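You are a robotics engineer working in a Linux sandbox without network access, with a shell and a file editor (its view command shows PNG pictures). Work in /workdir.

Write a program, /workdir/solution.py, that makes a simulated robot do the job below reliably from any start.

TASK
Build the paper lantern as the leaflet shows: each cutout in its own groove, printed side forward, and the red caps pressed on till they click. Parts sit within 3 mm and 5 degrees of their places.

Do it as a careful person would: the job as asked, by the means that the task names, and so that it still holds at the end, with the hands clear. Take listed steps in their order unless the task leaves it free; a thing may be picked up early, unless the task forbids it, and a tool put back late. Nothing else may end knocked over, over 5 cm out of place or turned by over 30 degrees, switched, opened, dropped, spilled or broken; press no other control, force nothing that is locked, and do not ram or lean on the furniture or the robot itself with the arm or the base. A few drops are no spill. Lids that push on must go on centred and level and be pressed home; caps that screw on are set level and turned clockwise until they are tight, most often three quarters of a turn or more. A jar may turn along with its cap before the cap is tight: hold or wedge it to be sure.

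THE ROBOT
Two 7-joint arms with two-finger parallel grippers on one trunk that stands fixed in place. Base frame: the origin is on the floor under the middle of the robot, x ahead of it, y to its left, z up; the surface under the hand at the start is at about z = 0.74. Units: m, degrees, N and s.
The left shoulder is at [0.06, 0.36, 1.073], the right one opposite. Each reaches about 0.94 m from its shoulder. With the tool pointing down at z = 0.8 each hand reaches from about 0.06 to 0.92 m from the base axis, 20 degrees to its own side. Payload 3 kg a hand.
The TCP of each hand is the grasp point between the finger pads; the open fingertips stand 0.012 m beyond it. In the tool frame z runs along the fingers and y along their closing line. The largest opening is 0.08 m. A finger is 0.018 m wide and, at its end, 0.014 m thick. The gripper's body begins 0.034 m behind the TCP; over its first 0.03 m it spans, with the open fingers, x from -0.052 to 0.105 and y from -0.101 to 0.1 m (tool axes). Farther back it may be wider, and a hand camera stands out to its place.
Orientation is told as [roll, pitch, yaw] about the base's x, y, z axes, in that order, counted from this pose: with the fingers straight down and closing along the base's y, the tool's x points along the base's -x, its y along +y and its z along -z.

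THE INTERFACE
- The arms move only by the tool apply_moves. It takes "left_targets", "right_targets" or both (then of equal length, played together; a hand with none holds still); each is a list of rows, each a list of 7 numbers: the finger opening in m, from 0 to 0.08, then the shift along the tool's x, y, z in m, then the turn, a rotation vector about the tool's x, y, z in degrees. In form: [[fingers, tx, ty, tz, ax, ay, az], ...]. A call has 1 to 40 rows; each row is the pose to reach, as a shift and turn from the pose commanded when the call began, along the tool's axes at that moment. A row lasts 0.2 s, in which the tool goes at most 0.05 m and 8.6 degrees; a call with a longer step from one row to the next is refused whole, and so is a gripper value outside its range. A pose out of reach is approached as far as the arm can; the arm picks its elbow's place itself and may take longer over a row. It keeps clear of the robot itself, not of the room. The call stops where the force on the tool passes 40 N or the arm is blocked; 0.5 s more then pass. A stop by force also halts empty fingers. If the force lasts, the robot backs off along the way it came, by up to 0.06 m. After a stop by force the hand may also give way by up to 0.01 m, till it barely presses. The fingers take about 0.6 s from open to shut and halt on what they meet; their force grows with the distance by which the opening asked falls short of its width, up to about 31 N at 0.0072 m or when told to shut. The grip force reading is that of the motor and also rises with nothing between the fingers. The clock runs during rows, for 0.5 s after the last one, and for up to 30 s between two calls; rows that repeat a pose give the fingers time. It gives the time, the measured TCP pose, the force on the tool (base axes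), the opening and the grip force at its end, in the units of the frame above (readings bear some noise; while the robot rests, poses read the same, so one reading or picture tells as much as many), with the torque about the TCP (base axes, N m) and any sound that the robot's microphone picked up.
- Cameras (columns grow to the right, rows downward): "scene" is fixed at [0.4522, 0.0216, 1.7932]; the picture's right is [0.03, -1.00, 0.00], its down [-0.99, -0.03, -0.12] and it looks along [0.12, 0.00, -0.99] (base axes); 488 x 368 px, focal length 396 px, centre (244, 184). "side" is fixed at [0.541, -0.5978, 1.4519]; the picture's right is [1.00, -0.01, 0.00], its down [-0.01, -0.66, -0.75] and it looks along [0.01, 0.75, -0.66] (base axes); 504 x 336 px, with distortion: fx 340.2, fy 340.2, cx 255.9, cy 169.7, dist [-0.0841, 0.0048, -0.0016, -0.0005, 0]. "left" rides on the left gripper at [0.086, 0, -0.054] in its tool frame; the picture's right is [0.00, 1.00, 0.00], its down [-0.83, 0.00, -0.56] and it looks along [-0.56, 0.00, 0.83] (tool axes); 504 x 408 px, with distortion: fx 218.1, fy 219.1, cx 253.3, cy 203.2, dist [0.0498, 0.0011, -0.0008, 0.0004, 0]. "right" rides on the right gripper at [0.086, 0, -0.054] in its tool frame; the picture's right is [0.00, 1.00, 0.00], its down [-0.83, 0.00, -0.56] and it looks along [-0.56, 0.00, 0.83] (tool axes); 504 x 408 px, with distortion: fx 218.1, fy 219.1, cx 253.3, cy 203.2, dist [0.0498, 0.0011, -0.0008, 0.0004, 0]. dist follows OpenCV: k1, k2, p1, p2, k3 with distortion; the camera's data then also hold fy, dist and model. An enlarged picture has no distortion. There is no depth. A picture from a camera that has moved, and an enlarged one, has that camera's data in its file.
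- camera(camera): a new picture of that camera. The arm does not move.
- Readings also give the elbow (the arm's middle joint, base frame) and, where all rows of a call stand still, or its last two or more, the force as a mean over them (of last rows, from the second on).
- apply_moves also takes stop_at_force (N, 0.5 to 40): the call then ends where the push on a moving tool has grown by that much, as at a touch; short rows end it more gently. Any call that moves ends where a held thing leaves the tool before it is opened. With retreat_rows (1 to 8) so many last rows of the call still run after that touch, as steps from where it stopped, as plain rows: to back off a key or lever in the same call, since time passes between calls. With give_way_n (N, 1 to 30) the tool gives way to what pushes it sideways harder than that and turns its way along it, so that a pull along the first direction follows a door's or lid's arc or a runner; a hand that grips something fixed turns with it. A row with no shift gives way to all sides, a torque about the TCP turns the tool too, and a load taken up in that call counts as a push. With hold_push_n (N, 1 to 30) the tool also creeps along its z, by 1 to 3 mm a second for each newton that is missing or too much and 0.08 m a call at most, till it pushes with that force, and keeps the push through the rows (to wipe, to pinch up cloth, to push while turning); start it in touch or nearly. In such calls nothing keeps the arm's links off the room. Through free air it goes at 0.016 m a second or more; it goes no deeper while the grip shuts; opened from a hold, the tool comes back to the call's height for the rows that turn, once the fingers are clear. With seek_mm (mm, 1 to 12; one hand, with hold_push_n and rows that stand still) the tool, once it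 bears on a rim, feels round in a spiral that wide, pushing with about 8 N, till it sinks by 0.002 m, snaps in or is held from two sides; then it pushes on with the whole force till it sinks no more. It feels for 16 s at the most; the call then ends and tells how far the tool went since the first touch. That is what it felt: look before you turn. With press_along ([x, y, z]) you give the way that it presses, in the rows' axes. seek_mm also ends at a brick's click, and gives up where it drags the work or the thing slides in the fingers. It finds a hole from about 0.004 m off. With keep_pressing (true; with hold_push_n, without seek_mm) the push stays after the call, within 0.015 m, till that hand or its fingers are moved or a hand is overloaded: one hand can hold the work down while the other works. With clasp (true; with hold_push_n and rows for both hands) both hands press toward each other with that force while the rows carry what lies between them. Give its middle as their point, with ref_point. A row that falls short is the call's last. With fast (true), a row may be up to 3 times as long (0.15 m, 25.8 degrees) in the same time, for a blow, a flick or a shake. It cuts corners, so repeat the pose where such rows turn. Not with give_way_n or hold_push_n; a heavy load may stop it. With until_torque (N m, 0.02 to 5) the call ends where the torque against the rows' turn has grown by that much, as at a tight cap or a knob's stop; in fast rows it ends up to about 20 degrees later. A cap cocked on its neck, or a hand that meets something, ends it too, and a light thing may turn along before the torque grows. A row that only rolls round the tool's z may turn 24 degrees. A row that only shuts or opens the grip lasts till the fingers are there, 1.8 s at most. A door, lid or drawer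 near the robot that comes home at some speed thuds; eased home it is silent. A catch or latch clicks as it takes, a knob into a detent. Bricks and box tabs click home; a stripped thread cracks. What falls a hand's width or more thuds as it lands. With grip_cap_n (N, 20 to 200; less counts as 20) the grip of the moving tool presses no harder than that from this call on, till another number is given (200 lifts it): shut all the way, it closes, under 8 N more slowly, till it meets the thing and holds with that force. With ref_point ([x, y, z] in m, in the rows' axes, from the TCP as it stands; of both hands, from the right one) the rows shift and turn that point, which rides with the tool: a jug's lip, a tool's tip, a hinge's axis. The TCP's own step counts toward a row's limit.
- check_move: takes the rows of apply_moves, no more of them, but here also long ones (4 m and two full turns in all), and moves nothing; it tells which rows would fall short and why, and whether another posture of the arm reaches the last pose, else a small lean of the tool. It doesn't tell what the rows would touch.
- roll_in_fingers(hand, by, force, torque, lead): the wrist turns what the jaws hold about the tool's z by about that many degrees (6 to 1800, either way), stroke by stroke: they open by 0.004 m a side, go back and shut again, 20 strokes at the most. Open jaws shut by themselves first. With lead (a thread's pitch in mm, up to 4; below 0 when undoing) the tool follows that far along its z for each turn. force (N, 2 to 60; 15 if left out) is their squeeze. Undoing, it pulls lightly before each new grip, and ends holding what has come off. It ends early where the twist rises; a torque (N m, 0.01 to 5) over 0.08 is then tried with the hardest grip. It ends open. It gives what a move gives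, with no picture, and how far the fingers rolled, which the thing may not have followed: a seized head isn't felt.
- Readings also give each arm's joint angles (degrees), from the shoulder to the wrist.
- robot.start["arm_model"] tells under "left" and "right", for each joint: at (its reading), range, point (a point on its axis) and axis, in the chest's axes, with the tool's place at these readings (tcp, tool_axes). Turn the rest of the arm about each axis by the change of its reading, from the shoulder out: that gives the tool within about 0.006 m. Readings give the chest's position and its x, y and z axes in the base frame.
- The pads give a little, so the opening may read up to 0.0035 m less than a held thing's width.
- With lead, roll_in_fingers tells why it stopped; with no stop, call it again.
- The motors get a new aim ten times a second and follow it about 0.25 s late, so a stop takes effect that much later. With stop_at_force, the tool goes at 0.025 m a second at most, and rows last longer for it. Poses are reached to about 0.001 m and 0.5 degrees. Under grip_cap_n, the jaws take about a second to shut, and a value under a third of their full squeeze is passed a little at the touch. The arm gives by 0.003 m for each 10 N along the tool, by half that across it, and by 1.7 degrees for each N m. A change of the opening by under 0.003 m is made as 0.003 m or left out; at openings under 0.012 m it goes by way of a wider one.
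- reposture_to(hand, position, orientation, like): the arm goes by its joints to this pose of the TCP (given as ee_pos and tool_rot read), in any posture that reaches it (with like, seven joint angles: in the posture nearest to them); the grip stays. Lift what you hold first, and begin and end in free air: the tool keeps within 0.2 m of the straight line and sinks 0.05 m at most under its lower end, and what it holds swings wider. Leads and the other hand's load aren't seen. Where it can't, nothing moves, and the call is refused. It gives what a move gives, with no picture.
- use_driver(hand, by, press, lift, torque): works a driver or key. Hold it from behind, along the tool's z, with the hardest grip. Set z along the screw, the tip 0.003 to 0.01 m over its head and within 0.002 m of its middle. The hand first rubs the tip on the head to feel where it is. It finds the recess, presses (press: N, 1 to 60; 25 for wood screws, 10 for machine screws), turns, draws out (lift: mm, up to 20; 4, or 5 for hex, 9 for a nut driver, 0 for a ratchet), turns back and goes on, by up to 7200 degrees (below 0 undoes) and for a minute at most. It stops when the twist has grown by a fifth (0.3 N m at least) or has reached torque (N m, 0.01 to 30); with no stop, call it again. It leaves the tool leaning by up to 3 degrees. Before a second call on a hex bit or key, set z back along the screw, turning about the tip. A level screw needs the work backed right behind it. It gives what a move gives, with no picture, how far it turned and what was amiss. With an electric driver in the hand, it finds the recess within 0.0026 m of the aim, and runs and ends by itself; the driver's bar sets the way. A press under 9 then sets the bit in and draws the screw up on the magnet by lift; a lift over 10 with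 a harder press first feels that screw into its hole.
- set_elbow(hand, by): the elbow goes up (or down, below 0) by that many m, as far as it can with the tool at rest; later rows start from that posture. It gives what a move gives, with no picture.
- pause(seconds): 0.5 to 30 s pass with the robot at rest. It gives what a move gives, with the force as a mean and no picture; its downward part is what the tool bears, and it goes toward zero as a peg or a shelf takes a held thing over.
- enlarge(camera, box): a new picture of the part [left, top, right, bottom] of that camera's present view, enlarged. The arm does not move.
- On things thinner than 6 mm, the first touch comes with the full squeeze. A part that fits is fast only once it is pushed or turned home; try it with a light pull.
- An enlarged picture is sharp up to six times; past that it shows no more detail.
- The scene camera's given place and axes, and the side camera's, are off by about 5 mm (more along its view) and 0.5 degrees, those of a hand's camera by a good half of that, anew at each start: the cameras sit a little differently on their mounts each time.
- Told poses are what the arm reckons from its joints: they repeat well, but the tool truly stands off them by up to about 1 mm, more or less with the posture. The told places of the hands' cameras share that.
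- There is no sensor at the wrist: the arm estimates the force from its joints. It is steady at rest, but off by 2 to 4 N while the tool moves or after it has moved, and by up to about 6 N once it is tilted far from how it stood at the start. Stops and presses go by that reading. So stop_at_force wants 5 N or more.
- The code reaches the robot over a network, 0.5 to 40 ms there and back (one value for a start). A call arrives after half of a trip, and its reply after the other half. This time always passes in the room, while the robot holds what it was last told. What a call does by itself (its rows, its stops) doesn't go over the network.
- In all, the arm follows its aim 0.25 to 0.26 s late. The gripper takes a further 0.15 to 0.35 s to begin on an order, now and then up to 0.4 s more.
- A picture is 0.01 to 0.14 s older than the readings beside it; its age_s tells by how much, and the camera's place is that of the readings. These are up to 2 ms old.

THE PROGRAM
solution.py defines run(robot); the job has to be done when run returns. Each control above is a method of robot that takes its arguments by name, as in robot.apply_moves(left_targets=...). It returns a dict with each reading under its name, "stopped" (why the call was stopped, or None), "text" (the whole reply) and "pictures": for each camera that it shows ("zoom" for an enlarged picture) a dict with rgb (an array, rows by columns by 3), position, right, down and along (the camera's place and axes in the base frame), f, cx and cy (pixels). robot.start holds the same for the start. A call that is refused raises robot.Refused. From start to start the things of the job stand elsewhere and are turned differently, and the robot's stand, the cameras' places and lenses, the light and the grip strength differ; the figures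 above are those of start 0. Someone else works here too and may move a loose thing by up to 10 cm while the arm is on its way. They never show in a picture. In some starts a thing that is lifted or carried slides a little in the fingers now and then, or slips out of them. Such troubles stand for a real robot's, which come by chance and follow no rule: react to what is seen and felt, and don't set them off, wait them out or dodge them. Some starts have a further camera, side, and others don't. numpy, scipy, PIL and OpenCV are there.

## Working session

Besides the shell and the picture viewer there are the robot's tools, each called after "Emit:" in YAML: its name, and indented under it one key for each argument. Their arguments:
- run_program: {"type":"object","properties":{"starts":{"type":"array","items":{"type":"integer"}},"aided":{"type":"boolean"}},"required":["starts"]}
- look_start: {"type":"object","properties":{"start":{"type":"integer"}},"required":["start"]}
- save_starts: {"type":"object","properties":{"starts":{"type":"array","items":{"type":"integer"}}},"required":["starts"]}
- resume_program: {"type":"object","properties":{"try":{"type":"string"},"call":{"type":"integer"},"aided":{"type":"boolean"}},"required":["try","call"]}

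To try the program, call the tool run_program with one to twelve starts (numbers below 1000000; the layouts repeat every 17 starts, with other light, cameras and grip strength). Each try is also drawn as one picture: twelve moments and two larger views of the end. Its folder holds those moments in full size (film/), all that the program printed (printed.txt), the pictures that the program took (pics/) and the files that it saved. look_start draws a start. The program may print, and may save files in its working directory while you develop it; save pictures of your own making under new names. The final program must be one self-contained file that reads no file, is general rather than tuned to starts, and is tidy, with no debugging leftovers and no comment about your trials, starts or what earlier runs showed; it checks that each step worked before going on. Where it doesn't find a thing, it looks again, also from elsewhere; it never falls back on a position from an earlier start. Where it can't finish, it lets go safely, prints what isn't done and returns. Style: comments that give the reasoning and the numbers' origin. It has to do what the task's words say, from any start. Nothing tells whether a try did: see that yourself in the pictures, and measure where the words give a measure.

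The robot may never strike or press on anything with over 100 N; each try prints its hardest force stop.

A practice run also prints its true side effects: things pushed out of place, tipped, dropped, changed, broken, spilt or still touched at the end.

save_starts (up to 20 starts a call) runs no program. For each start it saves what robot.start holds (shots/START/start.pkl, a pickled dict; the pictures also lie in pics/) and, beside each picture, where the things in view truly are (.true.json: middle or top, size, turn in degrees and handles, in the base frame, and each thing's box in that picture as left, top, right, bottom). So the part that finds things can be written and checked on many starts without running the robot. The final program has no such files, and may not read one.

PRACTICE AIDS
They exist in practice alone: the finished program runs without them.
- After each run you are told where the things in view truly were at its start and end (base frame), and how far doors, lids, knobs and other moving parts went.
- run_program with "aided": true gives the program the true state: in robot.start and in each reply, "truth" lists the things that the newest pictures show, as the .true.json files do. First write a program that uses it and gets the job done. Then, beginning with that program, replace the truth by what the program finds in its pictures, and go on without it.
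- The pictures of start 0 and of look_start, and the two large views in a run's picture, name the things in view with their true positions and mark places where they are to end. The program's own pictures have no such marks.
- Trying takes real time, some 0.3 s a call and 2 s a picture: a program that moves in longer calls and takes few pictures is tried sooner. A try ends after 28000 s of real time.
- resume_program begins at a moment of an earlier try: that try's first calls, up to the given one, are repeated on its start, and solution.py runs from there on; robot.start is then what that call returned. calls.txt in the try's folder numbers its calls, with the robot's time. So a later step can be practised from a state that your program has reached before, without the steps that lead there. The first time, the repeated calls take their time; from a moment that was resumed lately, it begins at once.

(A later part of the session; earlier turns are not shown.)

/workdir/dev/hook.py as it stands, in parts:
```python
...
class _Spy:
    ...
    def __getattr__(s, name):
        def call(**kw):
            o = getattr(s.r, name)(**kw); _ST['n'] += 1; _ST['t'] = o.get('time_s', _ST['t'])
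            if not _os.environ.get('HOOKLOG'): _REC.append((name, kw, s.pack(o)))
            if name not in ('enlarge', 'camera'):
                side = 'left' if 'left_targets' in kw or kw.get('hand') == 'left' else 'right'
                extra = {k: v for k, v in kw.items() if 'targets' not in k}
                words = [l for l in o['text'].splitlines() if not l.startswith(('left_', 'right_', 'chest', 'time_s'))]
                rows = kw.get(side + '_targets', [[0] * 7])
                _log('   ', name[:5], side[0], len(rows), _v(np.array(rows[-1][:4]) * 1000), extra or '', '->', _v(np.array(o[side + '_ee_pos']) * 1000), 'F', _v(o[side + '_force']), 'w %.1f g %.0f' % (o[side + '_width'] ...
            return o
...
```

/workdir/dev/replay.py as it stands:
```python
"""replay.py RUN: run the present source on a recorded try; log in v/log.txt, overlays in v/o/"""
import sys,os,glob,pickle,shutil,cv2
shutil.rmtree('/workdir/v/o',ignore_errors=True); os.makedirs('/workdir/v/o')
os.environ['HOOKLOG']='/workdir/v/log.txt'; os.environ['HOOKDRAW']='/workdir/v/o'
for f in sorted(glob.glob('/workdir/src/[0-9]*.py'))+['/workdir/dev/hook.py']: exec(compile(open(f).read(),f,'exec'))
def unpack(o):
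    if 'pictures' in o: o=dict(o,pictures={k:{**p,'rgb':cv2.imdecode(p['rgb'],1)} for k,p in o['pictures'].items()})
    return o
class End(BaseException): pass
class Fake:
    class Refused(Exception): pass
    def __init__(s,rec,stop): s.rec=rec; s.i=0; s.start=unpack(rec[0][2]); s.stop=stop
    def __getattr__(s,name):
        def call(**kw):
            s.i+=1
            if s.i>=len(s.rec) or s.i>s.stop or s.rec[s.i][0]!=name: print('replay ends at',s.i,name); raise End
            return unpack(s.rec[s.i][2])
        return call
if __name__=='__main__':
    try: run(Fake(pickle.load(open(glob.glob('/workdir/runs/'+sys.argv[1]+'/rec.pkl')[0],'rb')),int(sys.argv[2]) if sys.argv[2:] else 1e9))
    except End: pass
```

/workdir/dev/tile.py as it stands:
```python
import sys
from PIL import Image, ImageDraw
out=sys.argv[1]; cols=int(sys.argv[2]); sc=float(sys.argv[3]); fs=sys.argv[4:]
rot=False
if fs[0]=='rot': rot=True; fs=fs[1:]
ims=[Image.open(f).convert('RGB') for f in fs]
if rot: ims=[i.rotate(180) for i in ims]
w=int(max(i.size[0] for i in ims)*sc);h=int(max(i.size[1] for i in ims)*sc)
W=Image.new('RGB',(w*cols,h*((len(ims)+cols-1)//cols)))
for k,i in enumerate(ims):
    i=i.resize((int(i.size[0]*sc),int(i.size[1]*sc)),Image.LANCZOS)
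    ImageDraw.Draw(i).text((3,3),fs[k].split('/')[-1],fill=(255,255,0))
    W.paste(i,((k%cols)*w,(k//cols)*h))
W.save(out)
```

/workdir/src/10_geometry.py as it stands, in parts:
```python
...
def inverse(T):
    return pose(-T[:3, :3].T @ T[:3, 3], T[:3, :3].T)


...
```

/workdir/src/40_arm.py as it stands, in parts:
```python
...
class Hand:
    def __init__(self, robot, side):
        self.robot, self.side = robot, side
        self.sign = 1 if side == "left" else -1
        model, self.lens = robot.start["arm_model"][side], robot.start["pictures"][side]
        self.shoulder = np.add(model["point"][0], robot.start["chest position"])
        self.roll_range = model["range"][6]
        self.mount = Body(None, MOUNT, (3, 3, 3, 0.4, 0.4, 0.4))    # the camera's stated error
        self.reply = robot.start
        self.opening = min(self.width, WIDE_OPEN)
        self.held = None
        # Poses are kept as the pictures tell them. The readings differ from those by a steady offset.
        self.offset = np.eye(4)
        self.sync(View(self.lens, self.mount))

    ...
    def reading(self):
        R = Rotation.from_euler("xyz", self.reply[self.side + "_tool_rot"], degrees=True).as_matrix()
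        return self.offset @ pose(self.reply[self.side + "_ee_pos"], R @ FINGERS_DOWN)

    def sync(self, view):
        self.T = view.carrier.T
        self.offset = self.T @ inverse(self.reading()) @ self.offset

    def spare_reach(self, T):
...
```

Emit:
run_program:
  starts: [0]

```text
start 0: the program crashed; ended at 256 s after 182 calls; force stops 0; side effects: none; picture: runs/010_start0/film.png
truly, at the start (base frame, m): lantern frame middle [0.642, 0.12, 0.815], turned -90.0 degrees; gate cutout middle [0.735, -0.1, 0.806], turned -90.0 degrees; fir cutout middle [0.695, 0.34, 0.806], turned -90.0 degrees; village cutout middle [0.775, -0.1, 0.806], turned -90.0 degrees; forest cutout middle [0.775, 0.34, 0.806], turned -90.0 degrees; mountain cutout middle [0.695, -0.1, 0.806], turned -90.0 degrees; star cutout middle [0.737, 0.34, 0.806], turned -90.0 degrees; diffuser sheet middle [0.815, 0.34, 0.806], turned -90.0 degrees; roof frame middle [0.534, 0.344, 0.763], turned 159.0 degrees; battery tealight middle [0.537, -0.193, 0.767], turned -117.0 degrees; battery tealight middle [0.6, -0.16, 0.767], turned 60.0 degrees; pin cap middle [0.549, -0.063, 0.758], turned -24.0 degrees; pin cap middle [0.699, -0.225, 0.758], turned 92.0 degrees; card stand middle [0.735, -0.1, 0.764], turned -90.0 degrees; project board middle [0.69, 0.12, 0.744], turned -90.0 degrees; card stand middle [0.755, 0.34, 0.764], turned -90.0 degrees
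truly, at the end (base frame, m): lantern frame middle [0.642, 0.12, 0.815], turned -90.0 degrees; gate cutout middle [0.735, -0.1, 0.806], turned -90.0 degrees; fir cutout middle [0.695, 0.34, 0.806], turned -89.0 degrees; village cutout middle [0.775, -0.1, 0.806], turned -90.0 degrees; forest cutout middle [0.613, 0.118, 0.879], turned -90.0 degrees; mountain cutout middle [0.628, 0.121, 0.814], turned -90.0 degrees; star cutout middle [0.643, 0.12, 0.814], turned -90.0 degrees; diffuser sheet middle [0.658, 0.12, 0.814], turned -90.0 degrees; roof frame middle [0.534, 0.344, 0.763], turned 159.0 degrees; battery tealight middle [0.702, 0.078, 0.781], turned -97.0 degrees; battery tealight middle [0.701, 0.162, 0.781], turned 20.0 degrees; pin cap middle [0.549, -0.063, 0.758], turned -24.0 degrees; pin cap middle [0.699, -0.225, 0.758], turned 92.0 degrees; project board middle [0.69, 0.12, 0.744], turned -90.0 degrees; card stand middle [0.755, 0.34, 0.764], turned -90.0 degrees; card stand middle [0.735, -0.1, 0.764], turned -90.0 degrees
Traceback (most recent call last):
  File "solution.py", line 1396, in run
    _run(_Spy(robot))
    ~~~~^^^^^^^^^^^^^
  File "solution.py", line 1328, in run
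    Builder(robot).build()
    ~~~~~~~~~~~~~~~~~~~~^^
  File "solution.py", line 1318, in build
    self.install(name, in_frame(0, (3 - i) * GROOVE_PITCH, FLOOR, (0, 180) if name == "diffuser" else (0,)))
    ~~~~~~~~~~~~^^^^^^^^^^^^^^^^^^^^^^^^^^^^^^^^^^^^^^^^^^^^^^^^^^^^^^^^^^^^^^^^^^^^^^^^^^^^^^^^^^^^^^^^^^^^
  File "solution.py", line 1310, in install
    self.set_in(plan.hand, seats)
    ~~~~~~~~~~~^^^^^^^^^^^^^^^^^^
  File "solution.py", line 1381, in g
    t = _tm.process_time(); r = f(self, *a, **k)
                                ~^^^^^^^^^^^^^^^
  File "solution.py", line 1299, in set_in
    hand.move(shifted(hand.T, UP * 0.04), rest=2)
    ~~~~~~~~~^^^^^^^^^^^^^^^^^^^^^^^^^^^^^^^^^^^^
  File "solution.py", line 717, in move
    return all(self.play(poses[i:i + size], **options) for i in range(0, len(poses), size))
  File "solution.py", line 717, in <genexpr>
    return all(self.play(poses[i:i + size], **options) for i in range(0, len(poses), size))
               ~~~~~~~~~^^^^^^^^^^^^^^^^^^^^^^^^^^^^^^
  File "solution.py", line 708, in play
    self.reply = self.robot.apply_moves(**{self.side + "_targets": rows}, **options)
                 ~~~~~~~~~~~~~~~~~~~~~~^^^^^^^^^^^^^^^^^^^^^^^^^^^^^^^^^^^^^^^^^^^^^
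  File "solution.py", line 1347, in call
    o = getattr(s.r, name)(**kw); _ST['n'] += 1; _ST['t'] = o.get('time_s', _ST['t'])
Refused: -27504.484215329503 is not a number from -1.5 to 1.5
```

```bash
cd /workdir; cut -c1-210 runs/010_start0/log.txt | sed -n '1,135p'
```

```text
  0   0.0 survey
  1   2.4     apply l 9 [80.0 205.1 143.7 1.3]  -> [328.3 390.2 1102.7] F [1.9 1.5 1.2] w 80.0 g 0 left joints allow a turn about the tool's z of: [260.0, -180.0]
  2   4.6     apply r 8 [80.0 -166.6 -90.5 -93.8]  -> [646.0 -329.4 1112.9] F [-1.7 -1.2 -1.0] w 80.0 g 0 right joints allow a turn about the tool's z of: [120.0, -220.0]
  4   7.3     apply r 11 [80.0 299.3 -60.5 102.3]  -> [329.8 -389.7 1102.3] F [-0.7 -1.4 -0.1] w 80.0 g 0 right joints allow a turn about the tool's z of: [180.0, -260.0]
  5   9.9     apply l 10 [80.0 -316.4 -30.1 -10.4]  -> [644.7 360.0 1113.1] F [2.3 0.4 -1.7] w 80.0 g 0 left joints allow a turn about the tool's z of: [210.0, -120.0]
  7  12.6     apply l 10 [80.0 299.4 30.3 102.4]  -> [328.2 391.1 1103.0] F [1.7 0.0 -2.5] w 80.0 g 0 left joints allow a turn about the tool's z of: [260.0, -180.0]
  8  15.9     apply r 14 [80.0 -286.4 339.9 -10.4]  -> [615.6 -49.2 1112.4] F [-0.8 -1.3 -0.1] w 80.0 g 0 right joints allow a turn about the tool's z of: [90.0, -260.0]
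 10  21.9     apply r 16 [80.0 -38.7 147.7 41.3]  -> [639.8 98.3 1061.8] F [-1.1 -2.2 -0.3] w 80.0 g 0 right joints allow a turn about the tool's z of: [160.0, -180.0]
 11  21.9   fit [11] frame 0.95/639 moved [-0.3 0.6 0.3][0.2 0.1 0.3] at [612.5 118.5 748.3] -90.2 tilt 0.2
 12  23.8     apply r 6 [80.0 15.4 22.5 29.1]  -> [615.0 86.9 1032.7] F [-0.2 -1.6 -1.9] w 80.0 g 0 right joints allow a turn about the tool's z of: [130.0, -220.0]
 13  23.8   fit [13]  0.94/599 moved [-0.1 -0.7 0.1][0.1 -0.1 0.1] at [611.7 118.6 748.4] -90.1 tilt 0.2
 14  26.9     apply r 12 [80.0 -30.4 39.9 -0.3]  -> [603.2 136.1 1033.0] F [-0.9 -2.5 -0.6] w 80.0 g 0 right joints allow a turn about the tool's z of: [50.0, -290.0]
 15  26.9   fit [15]  0.90/701 moved [-0.8 -0.2 0.3][-0.2 -0.2 -0.0] at [612.2 121.3 748.5] -90.2 tilt 0.2
 16  31.4     apply r 19 [80.0 -67.7 -31.9 -0.4]  -> [652.1 78.8 1032.5] F [-1.3 -0.9 -1.4] w 80.0 g 0 right joints allow a turn about the tool's z of: [190.0, -160.0]
 17  31.4   fit [17]  0.91/659 moved [0.1 0.8 0.1][0.0 0.1 -0.0] at [613.2 118.3 748.3] -90.2 tilt 0.3
 19  35.6     apply r 17 [80.0 362.3 437.9 -72.3]  -> [329.9 -388.8 1104.0] F [0.2 -1.2 -0.6] w 80.0 g 0 right joints allow a turn about the tool's z of: [180.0, -260.0]
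 20  38.6     apply l 12 [80.0 -277.2 -249.2 69.6]  -> [606.1 141.5 1033.2] F [1.8 1.9 0.1] w 80.0 g 0 left joints allow a turn about the tool's z of: [200.0, -130.0]
 21  38.6   fit [21]  0.96/628 moved [1.4 1.0 -1.9][0.0 -0.2 -0.2] at [619.5 117.0 746.4] -90.4 tilt 0.2
 22  41.1     apply l 9 [80.0 -17.7 33.2 -0.3]  -> [639.5 159.4 1033.1] F [0.6 -0.3 -0.6] w 80.0 g 0 left joints allow a turn about the tool's z of: [140.0, -190.0]
 23  41.1   fit [23]  0.94/705 moved [1.8 0.6 -1.8][-0.1 -0.3 -0.2] at [615.0 114.6 746.4] -90.4 tilt 0.3
 24  45.6     apply l 19 [80.0 -67.4 -32.1 -0.1]  -> [609.2 91.2 1033.8] F [0.5 0.8 -0.6] w 80.0 g 0 left joints allow a turn about the tool's z of: [280.0, -50.0]
 25  45.6   fit [25]  0.96/613 moved [-1.2 1.4 -1.7][0.2 0.1 -0.2] at [619.9 123.7 746.6] -90.4 tilt 0.4
 26  45.6   fit [13, 15, 17, 18, 21, 23, 25, 26] frame 0.93/4922 moved [0.1 0.1 -0.2][0.0 0.0 0.3] at [614.5 120.0 747.5] -90.0 tilt 0.1
 26  45.6   fit [13, 15, 17, 18, 21, 23, 25, 26]  0.97/73 moved [0.0 0.0 0.0][0.0 0.0 0.0] at [0.0 0.0 0.0] 0.0 tilt 180.0
 26  45.6 calibrate [-1.0 -2.2 -3.4][0.3 0.3 -0.3] [-2.2 1.6 2.1][0.1 0.2 -0.1] cpu 1.6
 26  45.6   fit [3, 6, 9] mat 0.87/205 moved [0.1 -1.1 -1.6][0.0 -0.0 -0.1] at [691.1 120.1 738.4] 89.9 tilt 0.0
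 27  50.4     apply l 8 [80.0 98.7 -167.4 64.2]  -> [646.1 -99.5 970.6] F [0.3 1.4 1.2] w 80.0 g 0 left joints allow a turn about the tool's z of: [270.0, -90.0]
 28  50.4   fit [28] stand 0.98/94 moved [-0.2 1.4 -0.1][0.3 0.1 -0.0] at [757.4 -99.8 747.9] -90.0 tilt 0.3
 28  50.4   fit [28] card 1.00/130 moved [-0.2 1.3 -0.1][0.7 0.0 0.1] at [697.3 -99.8 753.9] -89.9 tilt 0.2
 28  50.4   fit [28] card 1.00/98 moved [-0.2 0.7 -0.5][0.2 0.0 0.0] at [736.7 -99.8 753.5] -90.0 tilt 0.3
 28  50.4   fit [28] card 0.99/88 moved [-0.3 0.7 -0.4][0.2 -0.0 -0.1] at [776.7 -99.7 753.6] -90.1 tilt 0.3
 28  50.4   fit [28] card 0.39/77 moved [-1.3 -0.2 -0.1][0.3 -0.0 0.4] at [815.8 -98.7 753.9] -89.6 tilt 4.8
 28  50.4   fit [28] stand 0.98/94 moved [-0.2 1.4 -0.3][0.3 0.1 0.0] at [737.4 -99.8 747.7] -90.0 tilt 0.3
 28  50.4   fit [28] card 1.00/130 moved [-0.2 1.3 -0.1][0.7 0.0 0.1] at [697.3 -99.8 753.9] -89.9 tilt 0.2
 28  50.4   fit [28] card 1.00/98 moved [-0.2 0.7 -0.5][0.2 0.0 0.0] at [736.7 -99.8 753.5] -90.0 tilt 0.3
 28  50.4   fit [28] card 0.99/88 moved [-0.3 0.7 -0.4][0.2 -0.0 -0.1] at [776.7 -99.7 753.6] -90.1 tilt 0.3
 29  54.2     apply l 13 [80.0 -1.1 439.8 0.6]  -> [646.6 340.6 968.7] F [0.7 0.5 -0.7] w 80.0 g 0 left joints allow a turn about the tool's z of: [220.0, -120.0]
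 30  54.2   fit [30] stand 0.97/94 moved [-0.5 -0.6 0.2][0.4 0.1 0.1] at [757.4 340.5 748.2] -89.9 tilt 0.4
 30  54.2   fit [30] card 1.00/131 moved [-0.4 -0.7 -0.1][-0.3 0.1 0.1] at [697.3 340.4 753.9] -89.9 tilt 0.2
 30  54.2   fit [30] card 1.00/100 moved [-0.4 -0.9 -0.0][-0.5 0.1 0.1] at [737.1 340.4 754.0] -89.9 tilt 2.0
 30  54.2   fit [30] card 1.00/86 moved [-0.4 -0.4 -0.3][-0.3 0.0 -0.1] at [777.7 340.4 753.7] -90.1 tilt 0.3
 30  54.2   fit [30] card 1.00/80 moved [-0.4 0.1 -0.0][0.1 0.0 -0.1] at [818.1 340.4 754.0] -90.1 tilt 0.6
 30  54.2 examine roof
 31  57.7     apply l 8 [80.0 108.9 1.8 34.0]  -> [537.4 341.6 934.5] F [-0.5 0.8 -0.6] w 80.0 g 0 left joints allow a turn about the tool's z of: [170.0, -150.0]
 32  57.7   fit [32] roof 0.97/369 moved [-0.1 0.1 -1.9][-0.1 -0.1 0.2] at [536.1 343.9 746.1] 158.7 tilt 0.1
 33  60.7     apply l 10 [80.0 11.3 13.8 9.7]  -> [537.2 359.9 924.3] F [1.1 -0.4 0.1] w 80.0 g 0 left joints allow a turn about the tool's z of: [110.0, -210.0]
 34  60.7   fit [32, 34] roof 0.88/839 moved [0.0 0.1 0.1][-0.1 0.1 0.0] at [536.0 343.8 746.2] 158.8 tilt 0.2
 34  60.7   fit [32, 34] roof 0.95/843 moved [-0.0 -0.0 -0.0][0.0 -0.0 -0.0] at [536.0 343.9 746.2] 158.7 tilt 0.2
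 34  60.7 examine tealight
 35  64.8     apply l 15 [80.0 -6.4 -211.3 -178.0]  -> [328.7 388.9 1103.4] F [0.0 1.8 -0.3] w 80.0 g 0 left joints allow a turn about the tool's z of: [260.0, -180.0]
 36  67.8     apply r 12 [80.0 -272.0 233.3 163.8]  -> [601.6 -156.1 939.1] F [-2.0 -2.1 -0.3] w 80.0 g 0 right joints allow a turn about the tool's z of: [160.0, -200.0]
 37  67.8   fit [37] tealight 0.94/129 moved [0.7 0.2 -0.7][-0.2 0.0 0.0] at [600.7 -159.8 747.3] 0.0 tilt 0.2
 38  70.6     apply r 10 [80.0 10.8 -13.4 9.2]  -> [608.0 -172.5 931.0] F [-2.4 -1.4 -0.4] w 80.0 g 0 right joints allow a turn about the tool's z of: [220.0, -140.0]
 39  70.6   fit [37, 39] tealight 0.83/264 moved [-0.3 -0.3 2.1][0.3 -0.5 0.0] at [600.4 -160.1 749.4] 0.0 tilt 0.5
 39  70.6   fit [37, 39] tealight 0.87/263 moved [-0.1 0.1 0.1][0.2 0.6 0.0] at [600.3 -160.0 749.5] 0.0 tilt 0.3
 39  70.6 examine tealight
 40  73.3     apply r 10 [80.0 -19.0 68.6 -7.9]  -> [539.0 -189.7 938.9] F [0.4 -1.2 0.8] w 80.0 g 0 right joints allow a turn about the tool's z of: [150.0, -170.0]
 41  73.3   fit [41] tealight 0.89/131 moved [-0.3 -0.7 -0.7][-0.3 0.3 -0.0] at [537.7 -192.7 747.3] -0.0 tilt 0.4
 42  76.1     apply r 10 [80.0 10.4 -12.9 8.7]  -> [545.1 -205.3 929.5] F [-0.1 -1.5 -0.4] w 80.0 g 0 right joints allow a turn about the tool's z of: [220.0, -110.0]
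 43  76.1   fit [41, 43] tealight 0.86/266 moved [-0.1 -0.3 1.5][0.4 -1.1 -0.0] at [537.5 -192.9 748.8] 0.0 tilt 0.7
 43  76.1   fit [41, 43] tealight 0.92/265 moved [-0.1 0.0 -0.2][-0.2 0.7 -0.0] at [537.4 -192.9 748.6] 0.0 tilt 0.1
 43  76.1 examine cap
 44  78.7     apply r 8 [80.0 -125.1 -77.2 -0.3]  -> [549.1 -58.5 929.6] F [-1.0 -2.2 0.2] w 80.0 g 0 right joints allow a turn about the tool's z of: [160.0, -200.0]
 45  78.7   fit [45] cap 1.00/56 moved [0.0 -0.3 0.4][0.1 -0.0 0.0] at [549.2 -62.9 748.4] 0.0 tilt 0.1
 46  81.3     apply r 10 [80.0 11.4 13.1 6.1]  -> [534.3 -67.4 924.1] F [0.0 -0.5 0.3] w 80.0 g 0 right joints allow a turn about the tool's z of: [100.0, -260.0]
 47  81.3   fit [45, 47] cap 0.96/113 moved [-0.1 -0.4 1.2][0.4 0.1 0.0] at [549.2 -63.2 749.6] 0.0 tilt 0.6
 47  81.3   fit [45, 47] cap 1.00/112 moved [0.1 0.0 0.0][0.2 -0.6 0.0] at [549.3 -63.2 749.6] -0.0 tilt 0.9
 47  81.3 examine cap
 48  83.7     apply r 8 [80.0 -105.1 -200.9 -6.3]  -> [701.3 -220.9 928.5] F [0.0 -0.4 -0.4] w 80.0 g 0 right joints allow a turn about the tool's z of: [170.0, -190.0]
 49  83.7   fit [49] cap 1.00/55 moved [-0.6 -0.6 1.3][0.6 -0.2 -0.0] at [699.4 -225.0 749.3] -0.0 tilt 0.6
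 50  86.4     apply r 10 [80.0 12.0 13.6 5.1]  -> [683.8 -223.9 923.9] F [-0.4 -1.7 -1.0] w 80.0 g 0 right joints allow a turn about the tool's z of: [110.0, -250.0]
 51  86.4   fit [49, 51] cap 0.96/114 moved [-0.2 -0.2 0.0][-0.3 0.2 -0.0] at [699.3 -225.2 749.4] 0.0 tilt 0.3
 51  86.4   fit [49, 51] cap 1.00/114 moved [0.1 0.0 -0.0][0.0 -0.5 -0.0] at [699.4 -225.2 749.3] -0.0 tilt 0.6
 51  86.4 plan tealight left cost 3.0 grasp [0.0 0.0 21.6] lean 8 seat [42.0 88.0 14.0] 0 cpu 1.3
 51  86.4 take 
 52  91.0     apply r 13 [80.0 354.8 -164.8 -177.8]  -> [328.8 -389.0 1102.3] F [0.4 -0.5 -0.2] w 80.0 g 0 right joints allow a turn about the tool's z of: [180.0, -260.0]
 53  95.3     apply l 19 [51.1 -207.4 -583.0 177.7]  -> [536.1 -193.5 924.4] F [-0.3 0.4 -0.6] w 51.0 g 0 left joints allow a turn about the tool's z of: [170.0, -190.0]
 54  95.3   fit [54] tealight 0.92/113 moved [1.6 -1.5 -1.8][0.1 0.1 -0.0] at [539.0 -194.4 746.8] 0.0 tilt 0.1
 55 100.9     apply l 5 [51.1 15.9 1.5 114.7] {'stop_at_force': 8.0} -> [537.5 -193.5 809.0] F [-0.1 -0.2 -0.1] w 51.0 g 0 left joints allow a turn about the tool's z of: [170.0, -200.0]
 56 100.9   fit [54, 56] tealight 0.87/304 moved [0.1 0.6 1.6][-0.6 -0.3 -0.0] at [539.1 -193.8 748.4] 0.0 tilt 0.6
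 57 101.8     apply l 1 [51.1 1.7 -0.1 13.7]  -> [538.0 -194.4 795.0] F [0.4 0.6 -0.6] w 51.0 g 0 left joints allow a turn about the tool's z of: [170.0, -200.0]
 58 103.7     apply l 3 [51.1 3.7 -0.2 24.7] {'stop_at_force': 8.0} -> [537.6 -193.8 769.9] F [1.6 0.0 1.2] w 51.0 g 0 left joints allow a turn about the tool's z of: [170.0, -200.0]
 59 105.1     apply l 1 [0.0 0.0 0.0 0.0]  -> [537.7 -193.8 769.8] F [1.6 0.0 1.2] w 35.4 g 31 left joints allow a turn about the tool's z of: [170.0, -200.0]
 60 107.0     apply l 7 [0.0 -24.2 1.1 -161.5]  -> [537.6 -193.3 933.0] F [0.6 0.9 -2.8] w 35.4 g 31 left joints allow a turn about the tool's z of: [170.0, -190.0]
 60 107.0 set_in left 
 61 109.7     apply l 10 [0.0 307.6 60.8 -45.4]  -> [702.3 77.5 931.9] F [0.7 1.6 0.2] w 35.4 g 31 left joints allow a turn about the tool's z of: [170.0, -200.0]
 63 109.7   fit [62, 63] frame 0.99/845 moved [0.3 0.5 -0.1][0.2 0.1 0.1] at [615.0 119.7 747.3] -89.9 tilt 0.3
 63 109.7   fit [62, 63] tealight 0.76/144 moved [-0.0 -0.8 -0.0][-2.0 -1.0 0.0] at [2.3 0.2 21.1] 70.4 tilt 6.7
 64 116.3     apply l 6 [0.0 19.9 0.4 135.6] {'stop_at_force': 8.0} -> [701.6 78.1 794.7] F [0.5 -0.5 -1.2] w 35.4 g 31 left joints allow a turn about the tool's z of: [170.0, -210.0]
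 66 116.3   fit [65, 66] frame 0.99/397 moved [-0.0 -0.3 0.1][-0.2 -0.1 -0.0] at [614.7 119.7 747.5] -90.0 tilt 0.1
 66 116.3   fit [65, 66] tealight 0.91/175 moved [0.4 0.8 0.7][0.8 -0.3 0.0] at [3.2 0.3 20.3] 70.4 tilt 7.6
 67 117.7     apply l 3 [0.0 -0.8 -0.0 0.5] {'stop_at_force': 8.0} -> [701.9 76.7 794.2] F [-0.4 -0.3 -1.5] w 35.4 g 32 left joints allow a turn about the tool's z of: [170.0, -210.0]
 69 117.7   fit [68, 69] frame 1.00/398 moved [0.0 0.2 0.1][0.1 0.1 -0.0] at [614.9 119.7 747.5] -90.0 tilt 0.3
 69 117.7   fit [68, 69] tealight 0.89/175 moved [0.2 0.5 0.3][0.6 -0.3 -0.0] at [3.7 0.3 19.9] 70.5 tilt 8.3
 70 118.9     apply l 2 [0.0 -0.1 -0.2 0.2]  -> [702.0 76.7 794.4] F [-0.7 -0.6 -2.1] w 35.4 g 31 left joints allow a turn about the tool's z of: [170.0, -210.0]
 71 120.2     apply l 3 [0.0 2.1 0.4 14.8] {'stop_at_force': 8.0} -> [702.3 77.2 783.7] F [-1.3 0.1 1.4] w 35.4 g 31 left joints allow a turn about the tool's z of: [170.0, -210.0] | stopped in row 3 (left hand
 72 121.4     apply l 1 [46.1 0.0 0.0 0.0]  -> [702.2 77.2 783.6] F [-1.4 0.1 1.3] w 46.4 g 0 left joints allow a turn about the tool's z of: [170.0, -210.0]
 73 122.7     apply l 4 [46.1 -5.6 -1.1 -39.6]  -> [701.4 76.8 823.9] F [-0.7 -0.5 -0.7] w 46.4 g 0 left joints allow a turn about the tool's z of: [170.0, -210.0]
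 74 122.7   fit [74] frame 0.99/236 moved [-0.1 -0.1 0.2][-0.1 0.2 0.1] at [614.8 119.8 747.8] -89.9 tilt 0.4
 74 122.7   fit [74] tealight 0.88/114 moved [-0.0 -1.8 -0.1][-0.4 0.1 0.0] at [703.5 76.1 761.6] 20.1 tilt 0.2
 74 122.7 plan tealight left cost 4.7 grasp [0.0 0.0 20.5] lean 0 seat [-42.0 88.0 14.0] 20 cpu 0.6
 74 122.7 take 
 75 125.0     apply l 5 [46.1 -14.3 -2.8 -101.9]  -> [701.7 76.6 926.9] F [-0.5 1.0 -0.8] w 46.4 g 0 left joints allow a turn about the tool's z of: [170.0, -200.0]
 76 128.0     apply l 12 [51.1 -233.4 -103.4 38.0]  -> [598.7 -160.4 923.2] F [0.9 1.4 0.0] w 51.3 g 0 left joints allow a turn about the tool's z of: [240.0, -110.0]
 77 128.0   fit [77] tealight 0.92/132 moved [2.6 -0.7 -2.1][-0.3 -0.0 0.0] at [602.9 -160.7 747.4] 0.0 tilt 0.0
 78 133.6     apply l 5 [51.1 -3.4 0.7 115.3] {'stop_at_force': 8.0} -> [602.0 -160.3 808.3] F [1.1 1.2 -0.2] w 51.3 g 0 left joints allow a turn about the tool's z of: [240.0, -110.0]
 79 133.6   fit [77, 79] tealight 0.93/289 moved [-0.1 0.1 0.7][-0.2 -0.4 0.0] at [602.7 -160.6 748.1] 0.0 tilt 0.4
 80 134.4     apply l 1 [51.1 0.8 -0.2 14.2]  -> [601.3 -160.5 794.6] F [1.4 0.1 0.5] w 51.3 g 0 left joints allow a turn about the tool's z of: [240.0, -110.0]
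 81 136.3     apply l 3 [51.1 0.2 0.0 25.0] {'stop_at_force': 8.0} -> [601.2 -160.0 769.3] F [1.8 -0.6 1.3] w 51.3 g 0 left joints allow a turn about the tool's z of: [240.0, -110.0]
 82 137.5     apply l 1 [0.0 0.0 0.0 0.0]  -> [601.3 -160.0 769.3] F [1.8 -0.5 1.2] w 35.4 g 31 left joints allow a turn about the tool's z of: [240.0, -110.0]
 83 139.6     apply l 7 [0.0 -1.2 -0.0 -164.2]  -> [600.9 -160.9 933.3] F [1.7 -0.7 -0.6] w 35.4 g 31 left joints allow a turn about the tool's z of: [240.0, -110.0]
 83 139.6 set_in left 
 84 142.3     apply l 11 [0.0 74.4 328.9 -0.6]  -> [699.2 162.2 934.5] F [2.9 1.6 -0.2] w 35.4 g 31 left joints allow a turn about the tool's z of: [180.0, -200.0]
 86 142.3   fit [85, 86] frame 0.95/1048 moved [-0.1 0.2 -0.7][-0.1 -0.3 -0.1] at [615.1 119.9 747.1] -90.0 tilt 0.1
 86 142.3   fit [85, 86] tealight 0.81/151 moved [0.3 -0.2 -0.0][-0.4 -0.8 0.0] at [-0.2 -0.1 20.7] 150.0 tilt 0.8
 87 149.1     apply l 6 [0.0 -1.8 0.5 140.3] {'stop_at_force': 8.0} -> [701.5 161.4 794.0] F [-0.2 -0.7 0.5] w 35.4 g 31 left joints allow a turn about the tool's z of: [190.0, -200.0]
 89 149.1   fit [88, 89] frame 0.88/319 moved [0.2 -0.1 0.3][-0.1 -0.0 0.0] at [615.0 119.7 747.4] -90.0 tilt 0.1
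 89 149.1   fit [88, 89] tealight 0.86/174 moved [0.4 -0.0 -0.1][-0.2 -0.8 -0.0] at [-0.5 0.1 20.8] 150.0 tilt 1.6
 90 150.3     apply l 2 [0.0 0.1 0.4 -0.6]  -> [701.9 161.1 794.5] F [0.2 -0.6 0.2] w 35.4 g 31 left joints allow a turn about the tool's z of: [190.0, -200.0]
 91 151.6     apply l 3 [0.0 -0.4 0.1 15.0] {'stop_at_force': 8.0} -> [702.0 161.8 783.6] F [1.6 -0.6 0.3] w 35.4 g 31 left joints allow a turn about the tool's z of: [190.0, -200.0] | stopped in row 3 (left ha
 92 152.8     apply l 1 [46.1 0.0 0.0 0.0]  -> [702.0 161.8 783.6] F [1.6 -0.6 0.3] w 46.4 g 0 left joints allow a turn about the tool's z of: [190.0, -200.0]
 93 154.1     apply l 4 [46.1 1.3 0.0 -40.0]  -> [701.8 162.0 823.5] F [1.2 1.5 -0.6] w 46.4 g 0 left joints allow a turn about the tool's z of: [180.0, -200.0]
 94 154.1   fit [94] frame 0.99/249 moved [0.0 0.1 0.1][-0.0 0.0 -0.0] at [615.1 119.7 747.4] -90.0 tilt 0.1
 94 154.1   fit [94] tealight 0.86/108 moved [1.7 -0.8 -0.5][-0.4 -0.8 0.0] at [703.9 160.0 761.1] -40.0 tilt 0.9
 94 154.1 plan diffuser left cost 5.9 grasp [15.0 2.6 101.0] lean 2 seat [0.0 45.0 14.0] 180 cpu 0.2
 94 154.1 take 
 95 156.1     apply l 5 [46.1 3.2 -0.0 -100.9]  -> [701.9 162.0 924.6] F [1.8 0.9 -1.4] w 46.4 g 0 left joints allow a turn about the tool's z of: [180.0, -200.0]
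 96 158.2     apply l 8 [22.1 144.7 170.4 -16.1]  -> [812.7 356.1 944.8] F [1.4 1.3 1.2] w 22.3 g 0 left joints allow a turn about the tool's z of: [140.0, -220.0]
 97 158.2   fit [97] diffuser 0.97/118 moved [-0.3 1.1 -0.4][0.5 -0.0 0.2] at [817.0 340.2 753.5] 90.1 tilt 0.1
 98 161.2     apply l 4 [22.1 -1.0 -1.6 50.1] {'stop_at_force': 8.0} -> [812.7 355.1 894.2] F [1.4 1.6 0.0] w 22.3 g 0 left joints allow a turn about the tool's z of: [140.0, -220.0]
 99 161.2   fit [97, 99] diffuser 0.96/237 moved [0.0 0.1 0.0][0.0 -0.0 -0.0] at [816.9 340.2 753.6] 90.0 tilt 0.1
100 162.0     apply l 1 [22.1 -0.1 -0.7 14.4]  -> [812.5 354.7 880.1] F [0.2 1.5 -0.6] w 22.3 g 0 left joints allow a turn about the tool's z of: [140.0, -220.0]
101 163.9     apply l 3 [22.1 -0.0 -0.7 25.0] {'stop_at_force': 8.0} -> [812.7 355.1 854.8] F [-0.1 1.9 1.0] w 22.3 g 0 left joints allow a turn about the tool's z of: [140.0, -220.0]
102 165.0     apply l 1 [0.0 0.0 0.0 0.0]  -> [812.7 355.1 854.8] F [0.1 1.8 1.0] w 1.2 g 31 left joints allow a turn about the tool's z of: [140.0, -220.0]
103 167.0     apply l 7 [0.0 0.2 4.5 -158.7]  -> [812.4 354.6 1013.6] F [1.2 0.6 -0.8] w 1.2 g 31 left joints allow a turn about the tool's z of: [130.0, -220.0]
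```

```bash
cd /workdir; sed -i "s/words = \[l for l in o\['text'\].splitlines() if not l.startswith(('left_', 'right_', 'chest', 'time_s'))\]/words = [l for l in o['text'].splitlines() if not l.startswith(('left_', 'right_', 'chest', 'time_s')) and 'joints allow' not in l]/" dev/hook.py
python - <<'E'
p='/workdir/src/40_arm.py'; s=open(p).read()
s=s.replace('''        self.T = view.carrier.T
        self.offset = self.T @ inverse(self.reading()) @ self.offset
''','''        self.T, self.offset = view.carrier.T, np.eye(4)
        self.offset = self.T @ inverse(self.reading())
''').replace('''        # Poses are kept as the pictures tell them. The readings differ from those by a steady offset.
        self.offset = np.eye(4)
''','').replace('''    def sync(self, view):
''','''    def sync(self, view):
        """Poses are kept as the pictures tell them. The readings differ from those by a steady offset."""
''')
open(p,'w').write(s)
E
sed -E 's/(left|right) joints allow[^]]*\]//' runs/010_start0/log.txt | cut -c1-330 | sed -n '136,185p'; grep -m1 "stopped in" runs/010_start0/log.txt | cut -c180-
```

```text
103 167.0 set_in left 
104 169.3     apply l 9 [0.0 -220.5 -154.1 -4.3]  -> [659.1 133.6 1013.7] F [1.6 0.5 -0.8] w 1.2 g 30 
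106 169.3   fit [105, 106] frame 0.96/899 moved [-0.1 0.3 -0.1][0.2 -0.1 -0.0] at [615.4 119.8 747.4] -90.0 tilt 0.2
106 169.3   fit [105, 106] diffuser 1.00/140 moved [0.2 -0.0 0.1][-0.0 0.0 0.0] at [-14.6 0.0 101.0] -0.0 tilt 0.2
107 172.1     apply l 4 [0.0 1.2 -0.7 40.3] {'stop_at_force': 8.0} -> [658.6 134.6 973.8] F [1.9 1.2 -0.5] w 1.2 g 31 
109 172.1   fit [108, 109] frame 0.96/871 moved [0.1 -0.1 -0.2][0.0 0.0 0.0] at [615.3 119.7 747.1] -90.0 tilt 0.2
109 172.1   fit [108, 109] diffuser 0.99/141 moved [0.0 -0.0 0.3][-0.0 0.0 0.0] at [-14.6 0.1 100.7] -0.0 tilt 0.2
110 173.2     apply l 2 [0.0 -0.2 -0.4 0.9]  -> [658.6 134.5 973.0] F [1.8 1.4 -0.2] w 1.2 g 31 
111 177.5     apply l 19 [0.0 0.2 0.1 94.0] {'stop_at_force': 8.0} -> [658.8 134.0 878.6] F [1.4 2.1 1.1] w 1.2 g 31 
112 178.7     apply l 1 [14.0 0.0 0.0 0.0]  -> [658.8 133.9 878.6] F [1.5 2.1 1.3] w 14.2 g 0 
113 180.0     apply l 4 [14.0 -0.1 0.1 -40.0]  -> [658.3 134.8 919.0] F [1.0 0.8 -1.3] w 14.2 g 0 
114 180.0   fit [114] frame 0.96/535 moved [0.1 -0.2 0.2][-0.1 0.0 0.0] at [615.0 119.5 747.3] -90.0 tilt 0.1
114 180.0   fit [114] diffuser 1.00/108 moved [-0.1 -0.3 0.1][0.1 -0.0 0.1] at [660.3 119.4 761.5] 90.1 tilt 0.1
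114 180.0 plan star left cost 2.9 grasp [-15.0 -2.6 101.0] lean 2 seat [0.0 30.0 14.0] 0 cpu 0.1
114 180.0 take 
115 181.0     apply l 1 [14.0 -0.0 0.0 -5.1]  -> [658.1 134.6 924.0] F [1.0 1.3 -0.7] w 14.2 g 0 
116 183.1     apply l 8 [22.1 220.6 78.4 -21.2]  -> [737.1 355.3 944.1] F [1.3 1.7 0.6] w 22.3 g 0 
117 183.1   fit [117] star 0.96/118 moved [-0.1 -0.3 -0.3][0.0 -0.1 0.1] at [736.9 340.5 753.7] -89.8 tilt 1.9
118 186.1     apply l 4 [22.1 -0.0 -0.5 49.2] {'stop_at_force': 8.0} -> [736.4 355.6 894.8] F [1.2 1.5 2.0] w 22.3 g 0 
119 186.1   fit [117, 119] star 0.94/236 moved [-0.0 -0.2 0.3][-0.0 -0.0 0.0] at [736.7 340.5 754.0] -89.8 tilt 1.9
120 186.9     apply l 1 [22.1 0.1 -0.1 14.9]  -> [735.7 354.8 880.7] F [0.7 0.9 1.5] w 22.3 g 0 
121 188.8     apply l 3 [22.1 -0.0 0.2 25.0] {'stop_at_force': 8.0} -> [736.1 355.3 855.2] F [0.1 1.6 1.1] w 22.3 g 0 
122 189.9     apply l 1 [0.0 0.0 0.0 0.0]  -> [736.0 355.3 855.2] F [-0.1 1.6 1.1] w 1.4 g 31 
123 191.9     apply l 7 [0.0 0.1 -1.2 -158.5]  -> [735.6 354.7 1013.9] F [2.0 0.7 -2.1] w 1.4 g 30 
123 191.9 set_in left 
124 194.2     apply l 9 [0.0 -221.2 -93.6 0.8]  -> [644.2 132.4 1012.4] F [0.2 0.1 -1.3] w 1.4 g 31 
126 194.2   fit [125, 126] frame 0.94/898 moved [-0.4 0.5 -0.1][0.1 -0.0 -0.0] at [615.5 119.9 747.2] -90.0 tilt 0.2
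126 194.2   fit [125, 126] star 0.99/140 moved [0.7 0.1 0.2][0.1 -0.0 0.0] at [-15.9 0.1 100.9] 180.0 tilt 0.4
127 197.0     apply l 3 [0.0 2.2 -0.8 39.2] {'stop_at_force': 8.0} -> [643.1 135.4 973.4] F [0.5 2.4 -0.5] w 1.4 g 31 
129 197.0   fit [128, 129] frame 0.93/860 moved [0.2 -0.2 -0.1][-0.0 -0.0 -0.0] at [615.3 119.7 747.1] -90.0 tilt 0.2
129 197.0   fit [128, 129] star 0.99/142 moved [0.1 0.0 -0.0][0.0 -0.0 0.0] at [-16.0 0.1 100.9] 180.0 tilt 0.4
130 198.1     apply l 2 [0.0 -0.5 0.1 -0.0]  -> [643.1 135.4 973.5] F [0.5 2.3 -0.5] w 1.4 g 31 
131 202.5     apply l 19 [0.0 -0.7 0.1 94.4] {'stop_at_force': 8.0} -> [643.8 134.6 879.2] F [1.6 2.2 -0.8] w 1.4 g 31 
132 203.6     apply l 1 [14.0 0.0 0.0 0.0]  -> [643.8 134.6 879.2] F [2.1 2.0 -0.4] w 14.5 g 0 
133 204.9     apply l 4 [14.0 0.3 0.1 -40.0]  -> [643.9 135.2 918.9] F [1.7 0.2 -2.3] w 14.5 g 0 
134 204.9   fit [134] frame 0.92/498 moved [-0.2 -0.3 0.1][-0.1 0.0 0.0] at [615.0 119.9 747.2] -90.0 tilt 0.1
134 204.9   fit [134] star 1.00/72 moved [-0.1 0.0 0.1][-0.0 -0.0 -0.1] at [645.0 120.0 761.3] -90.1 tilt 0.1
134 204.9 plan mountain left cost 1.6 grasp [-15.0 0.0 101.0] lean 0 seat [0.0 15.0 14.0] 0 cpu 0.0
134 204.9 take 
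135 205.8     apply l 1 [14.0 0.1 0.0 -5.6]  -> [644.1 135.4 924.7] F [0.9 0.9 -2.3] w 14.5 g 0 
136 208.0     apply l 8 [22.1 -219.8 53.1 -22.5]  -> [696.9 -85.2 945.6] F [0.2 1.5 -1.2] w 22.6 g 0 
137 208.0   fit [137] mountain 1.00/93 moved [0.2 -0.2 -0.1][-0.1 0.1 -0.0] at [697.1 -100.0 753.7] -89.9 tilt 0.2
138 211.0     apply l 4 [22.1 -0.1 -1.5 50.7] {'stop_at_force': 8.0} -> [695.4 -85.2 894.8] F [-0.2 1.2 0.6] w 22.6 g 0 
139 211.0   fit [137, 139] mountain 0.99/210 moved [0.1 -0.1 -0.3][-0.0 -0.1 -0.0] at [697.0 -100.1 753.4] -90.0 tilt 0.1
140 211.8     apply l 1 [22.1 0.0 0.3 15.2]  -> [695.3 -85.3 880.3] F [0.0 1.6 -1.4] w 22.6 g 0 
141 213.8     apply l 3 [22.1 -0.0 -0.0 25.0] {'stop_at_force': 8.0} -> [695.9 -85.1 854.5] F [0.6 2.3 0.5] w 22.6 g 0 
142 214.7     apply l 1 [0.0 0.0 0.0 0.0]  -> [695.9 -85.1 854.6] F [0.5 2.3 0.6] w 1.4 g 31 
143 216.8     apply l 7 [0.0 0.1 0.2 -158.7]  -> [695.2 -85.2 1013.7] F [2.0 0.9 0.5] w 1.2 g 31 
143 216.8 set_in left 
144 218.9     apply l 8 [0.0 219.9 -67.1 0.2]  -> [628.6 134.8 1013.0] F [0.2 0.8 -1.0] w 1.2 g 31 
] | stopped in row 3 (left hand): the force on the tool changed by as much as was asked; the commanded pose now lies on the row's line, as far along as the tool got
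```

```bash
cd /workdir; python dev/replay.py 010_start0 2>&1 | tail -3; ls v/o | tr '\n' ' '
```

```text
Not done: the forest caught 50 mm short of its seat
003.jpg 006.jpg 009.jpg 011.jpg 013.jpg 015.jpg 017.jpg 018.jpg 021.jpg 023.jpg 025.jpg 026.jpg 028.jpg 030.jpg 032.jpg 034.jpg 037.jpg 039.jpg 041.jpg 043.jpg 045.jpg 047.jpg 049.jpg 051.jpg 054.jpg 056.jpg 062.jpg 063.jpg 065.jpg 066.jpg 068.jpg 069.jpg 074.jpg 077.jpg 079.jpg 085.jpg 086.jpg 088.jpg 089.jpg 094.jpg 097.jpg 099.jpg 105.jpg 106.jpg 108.jpg 109.jpg 114.jpg 117.jpg 119.jpg 125.jpg 126.jpg 128.jpg 129.jpg 134.jpg 137.jpg 139.jpg 145.jpg 146.jpg 148.jpg 149.jpg 154.jpg 157.jpg 159.jpg 165.jpg 166.jpg 168.jpg 169.jpg 171.jpg 172.jpg 174.jpg 175.jpg 177.jpg 178.jpg 
```

```bash
cd /workdir; python dev/tile.py v/t.png 3 0.62 v/o/{056,065,066,119,128,129,134,148,149}.jpg
```

```text
(no output)
```

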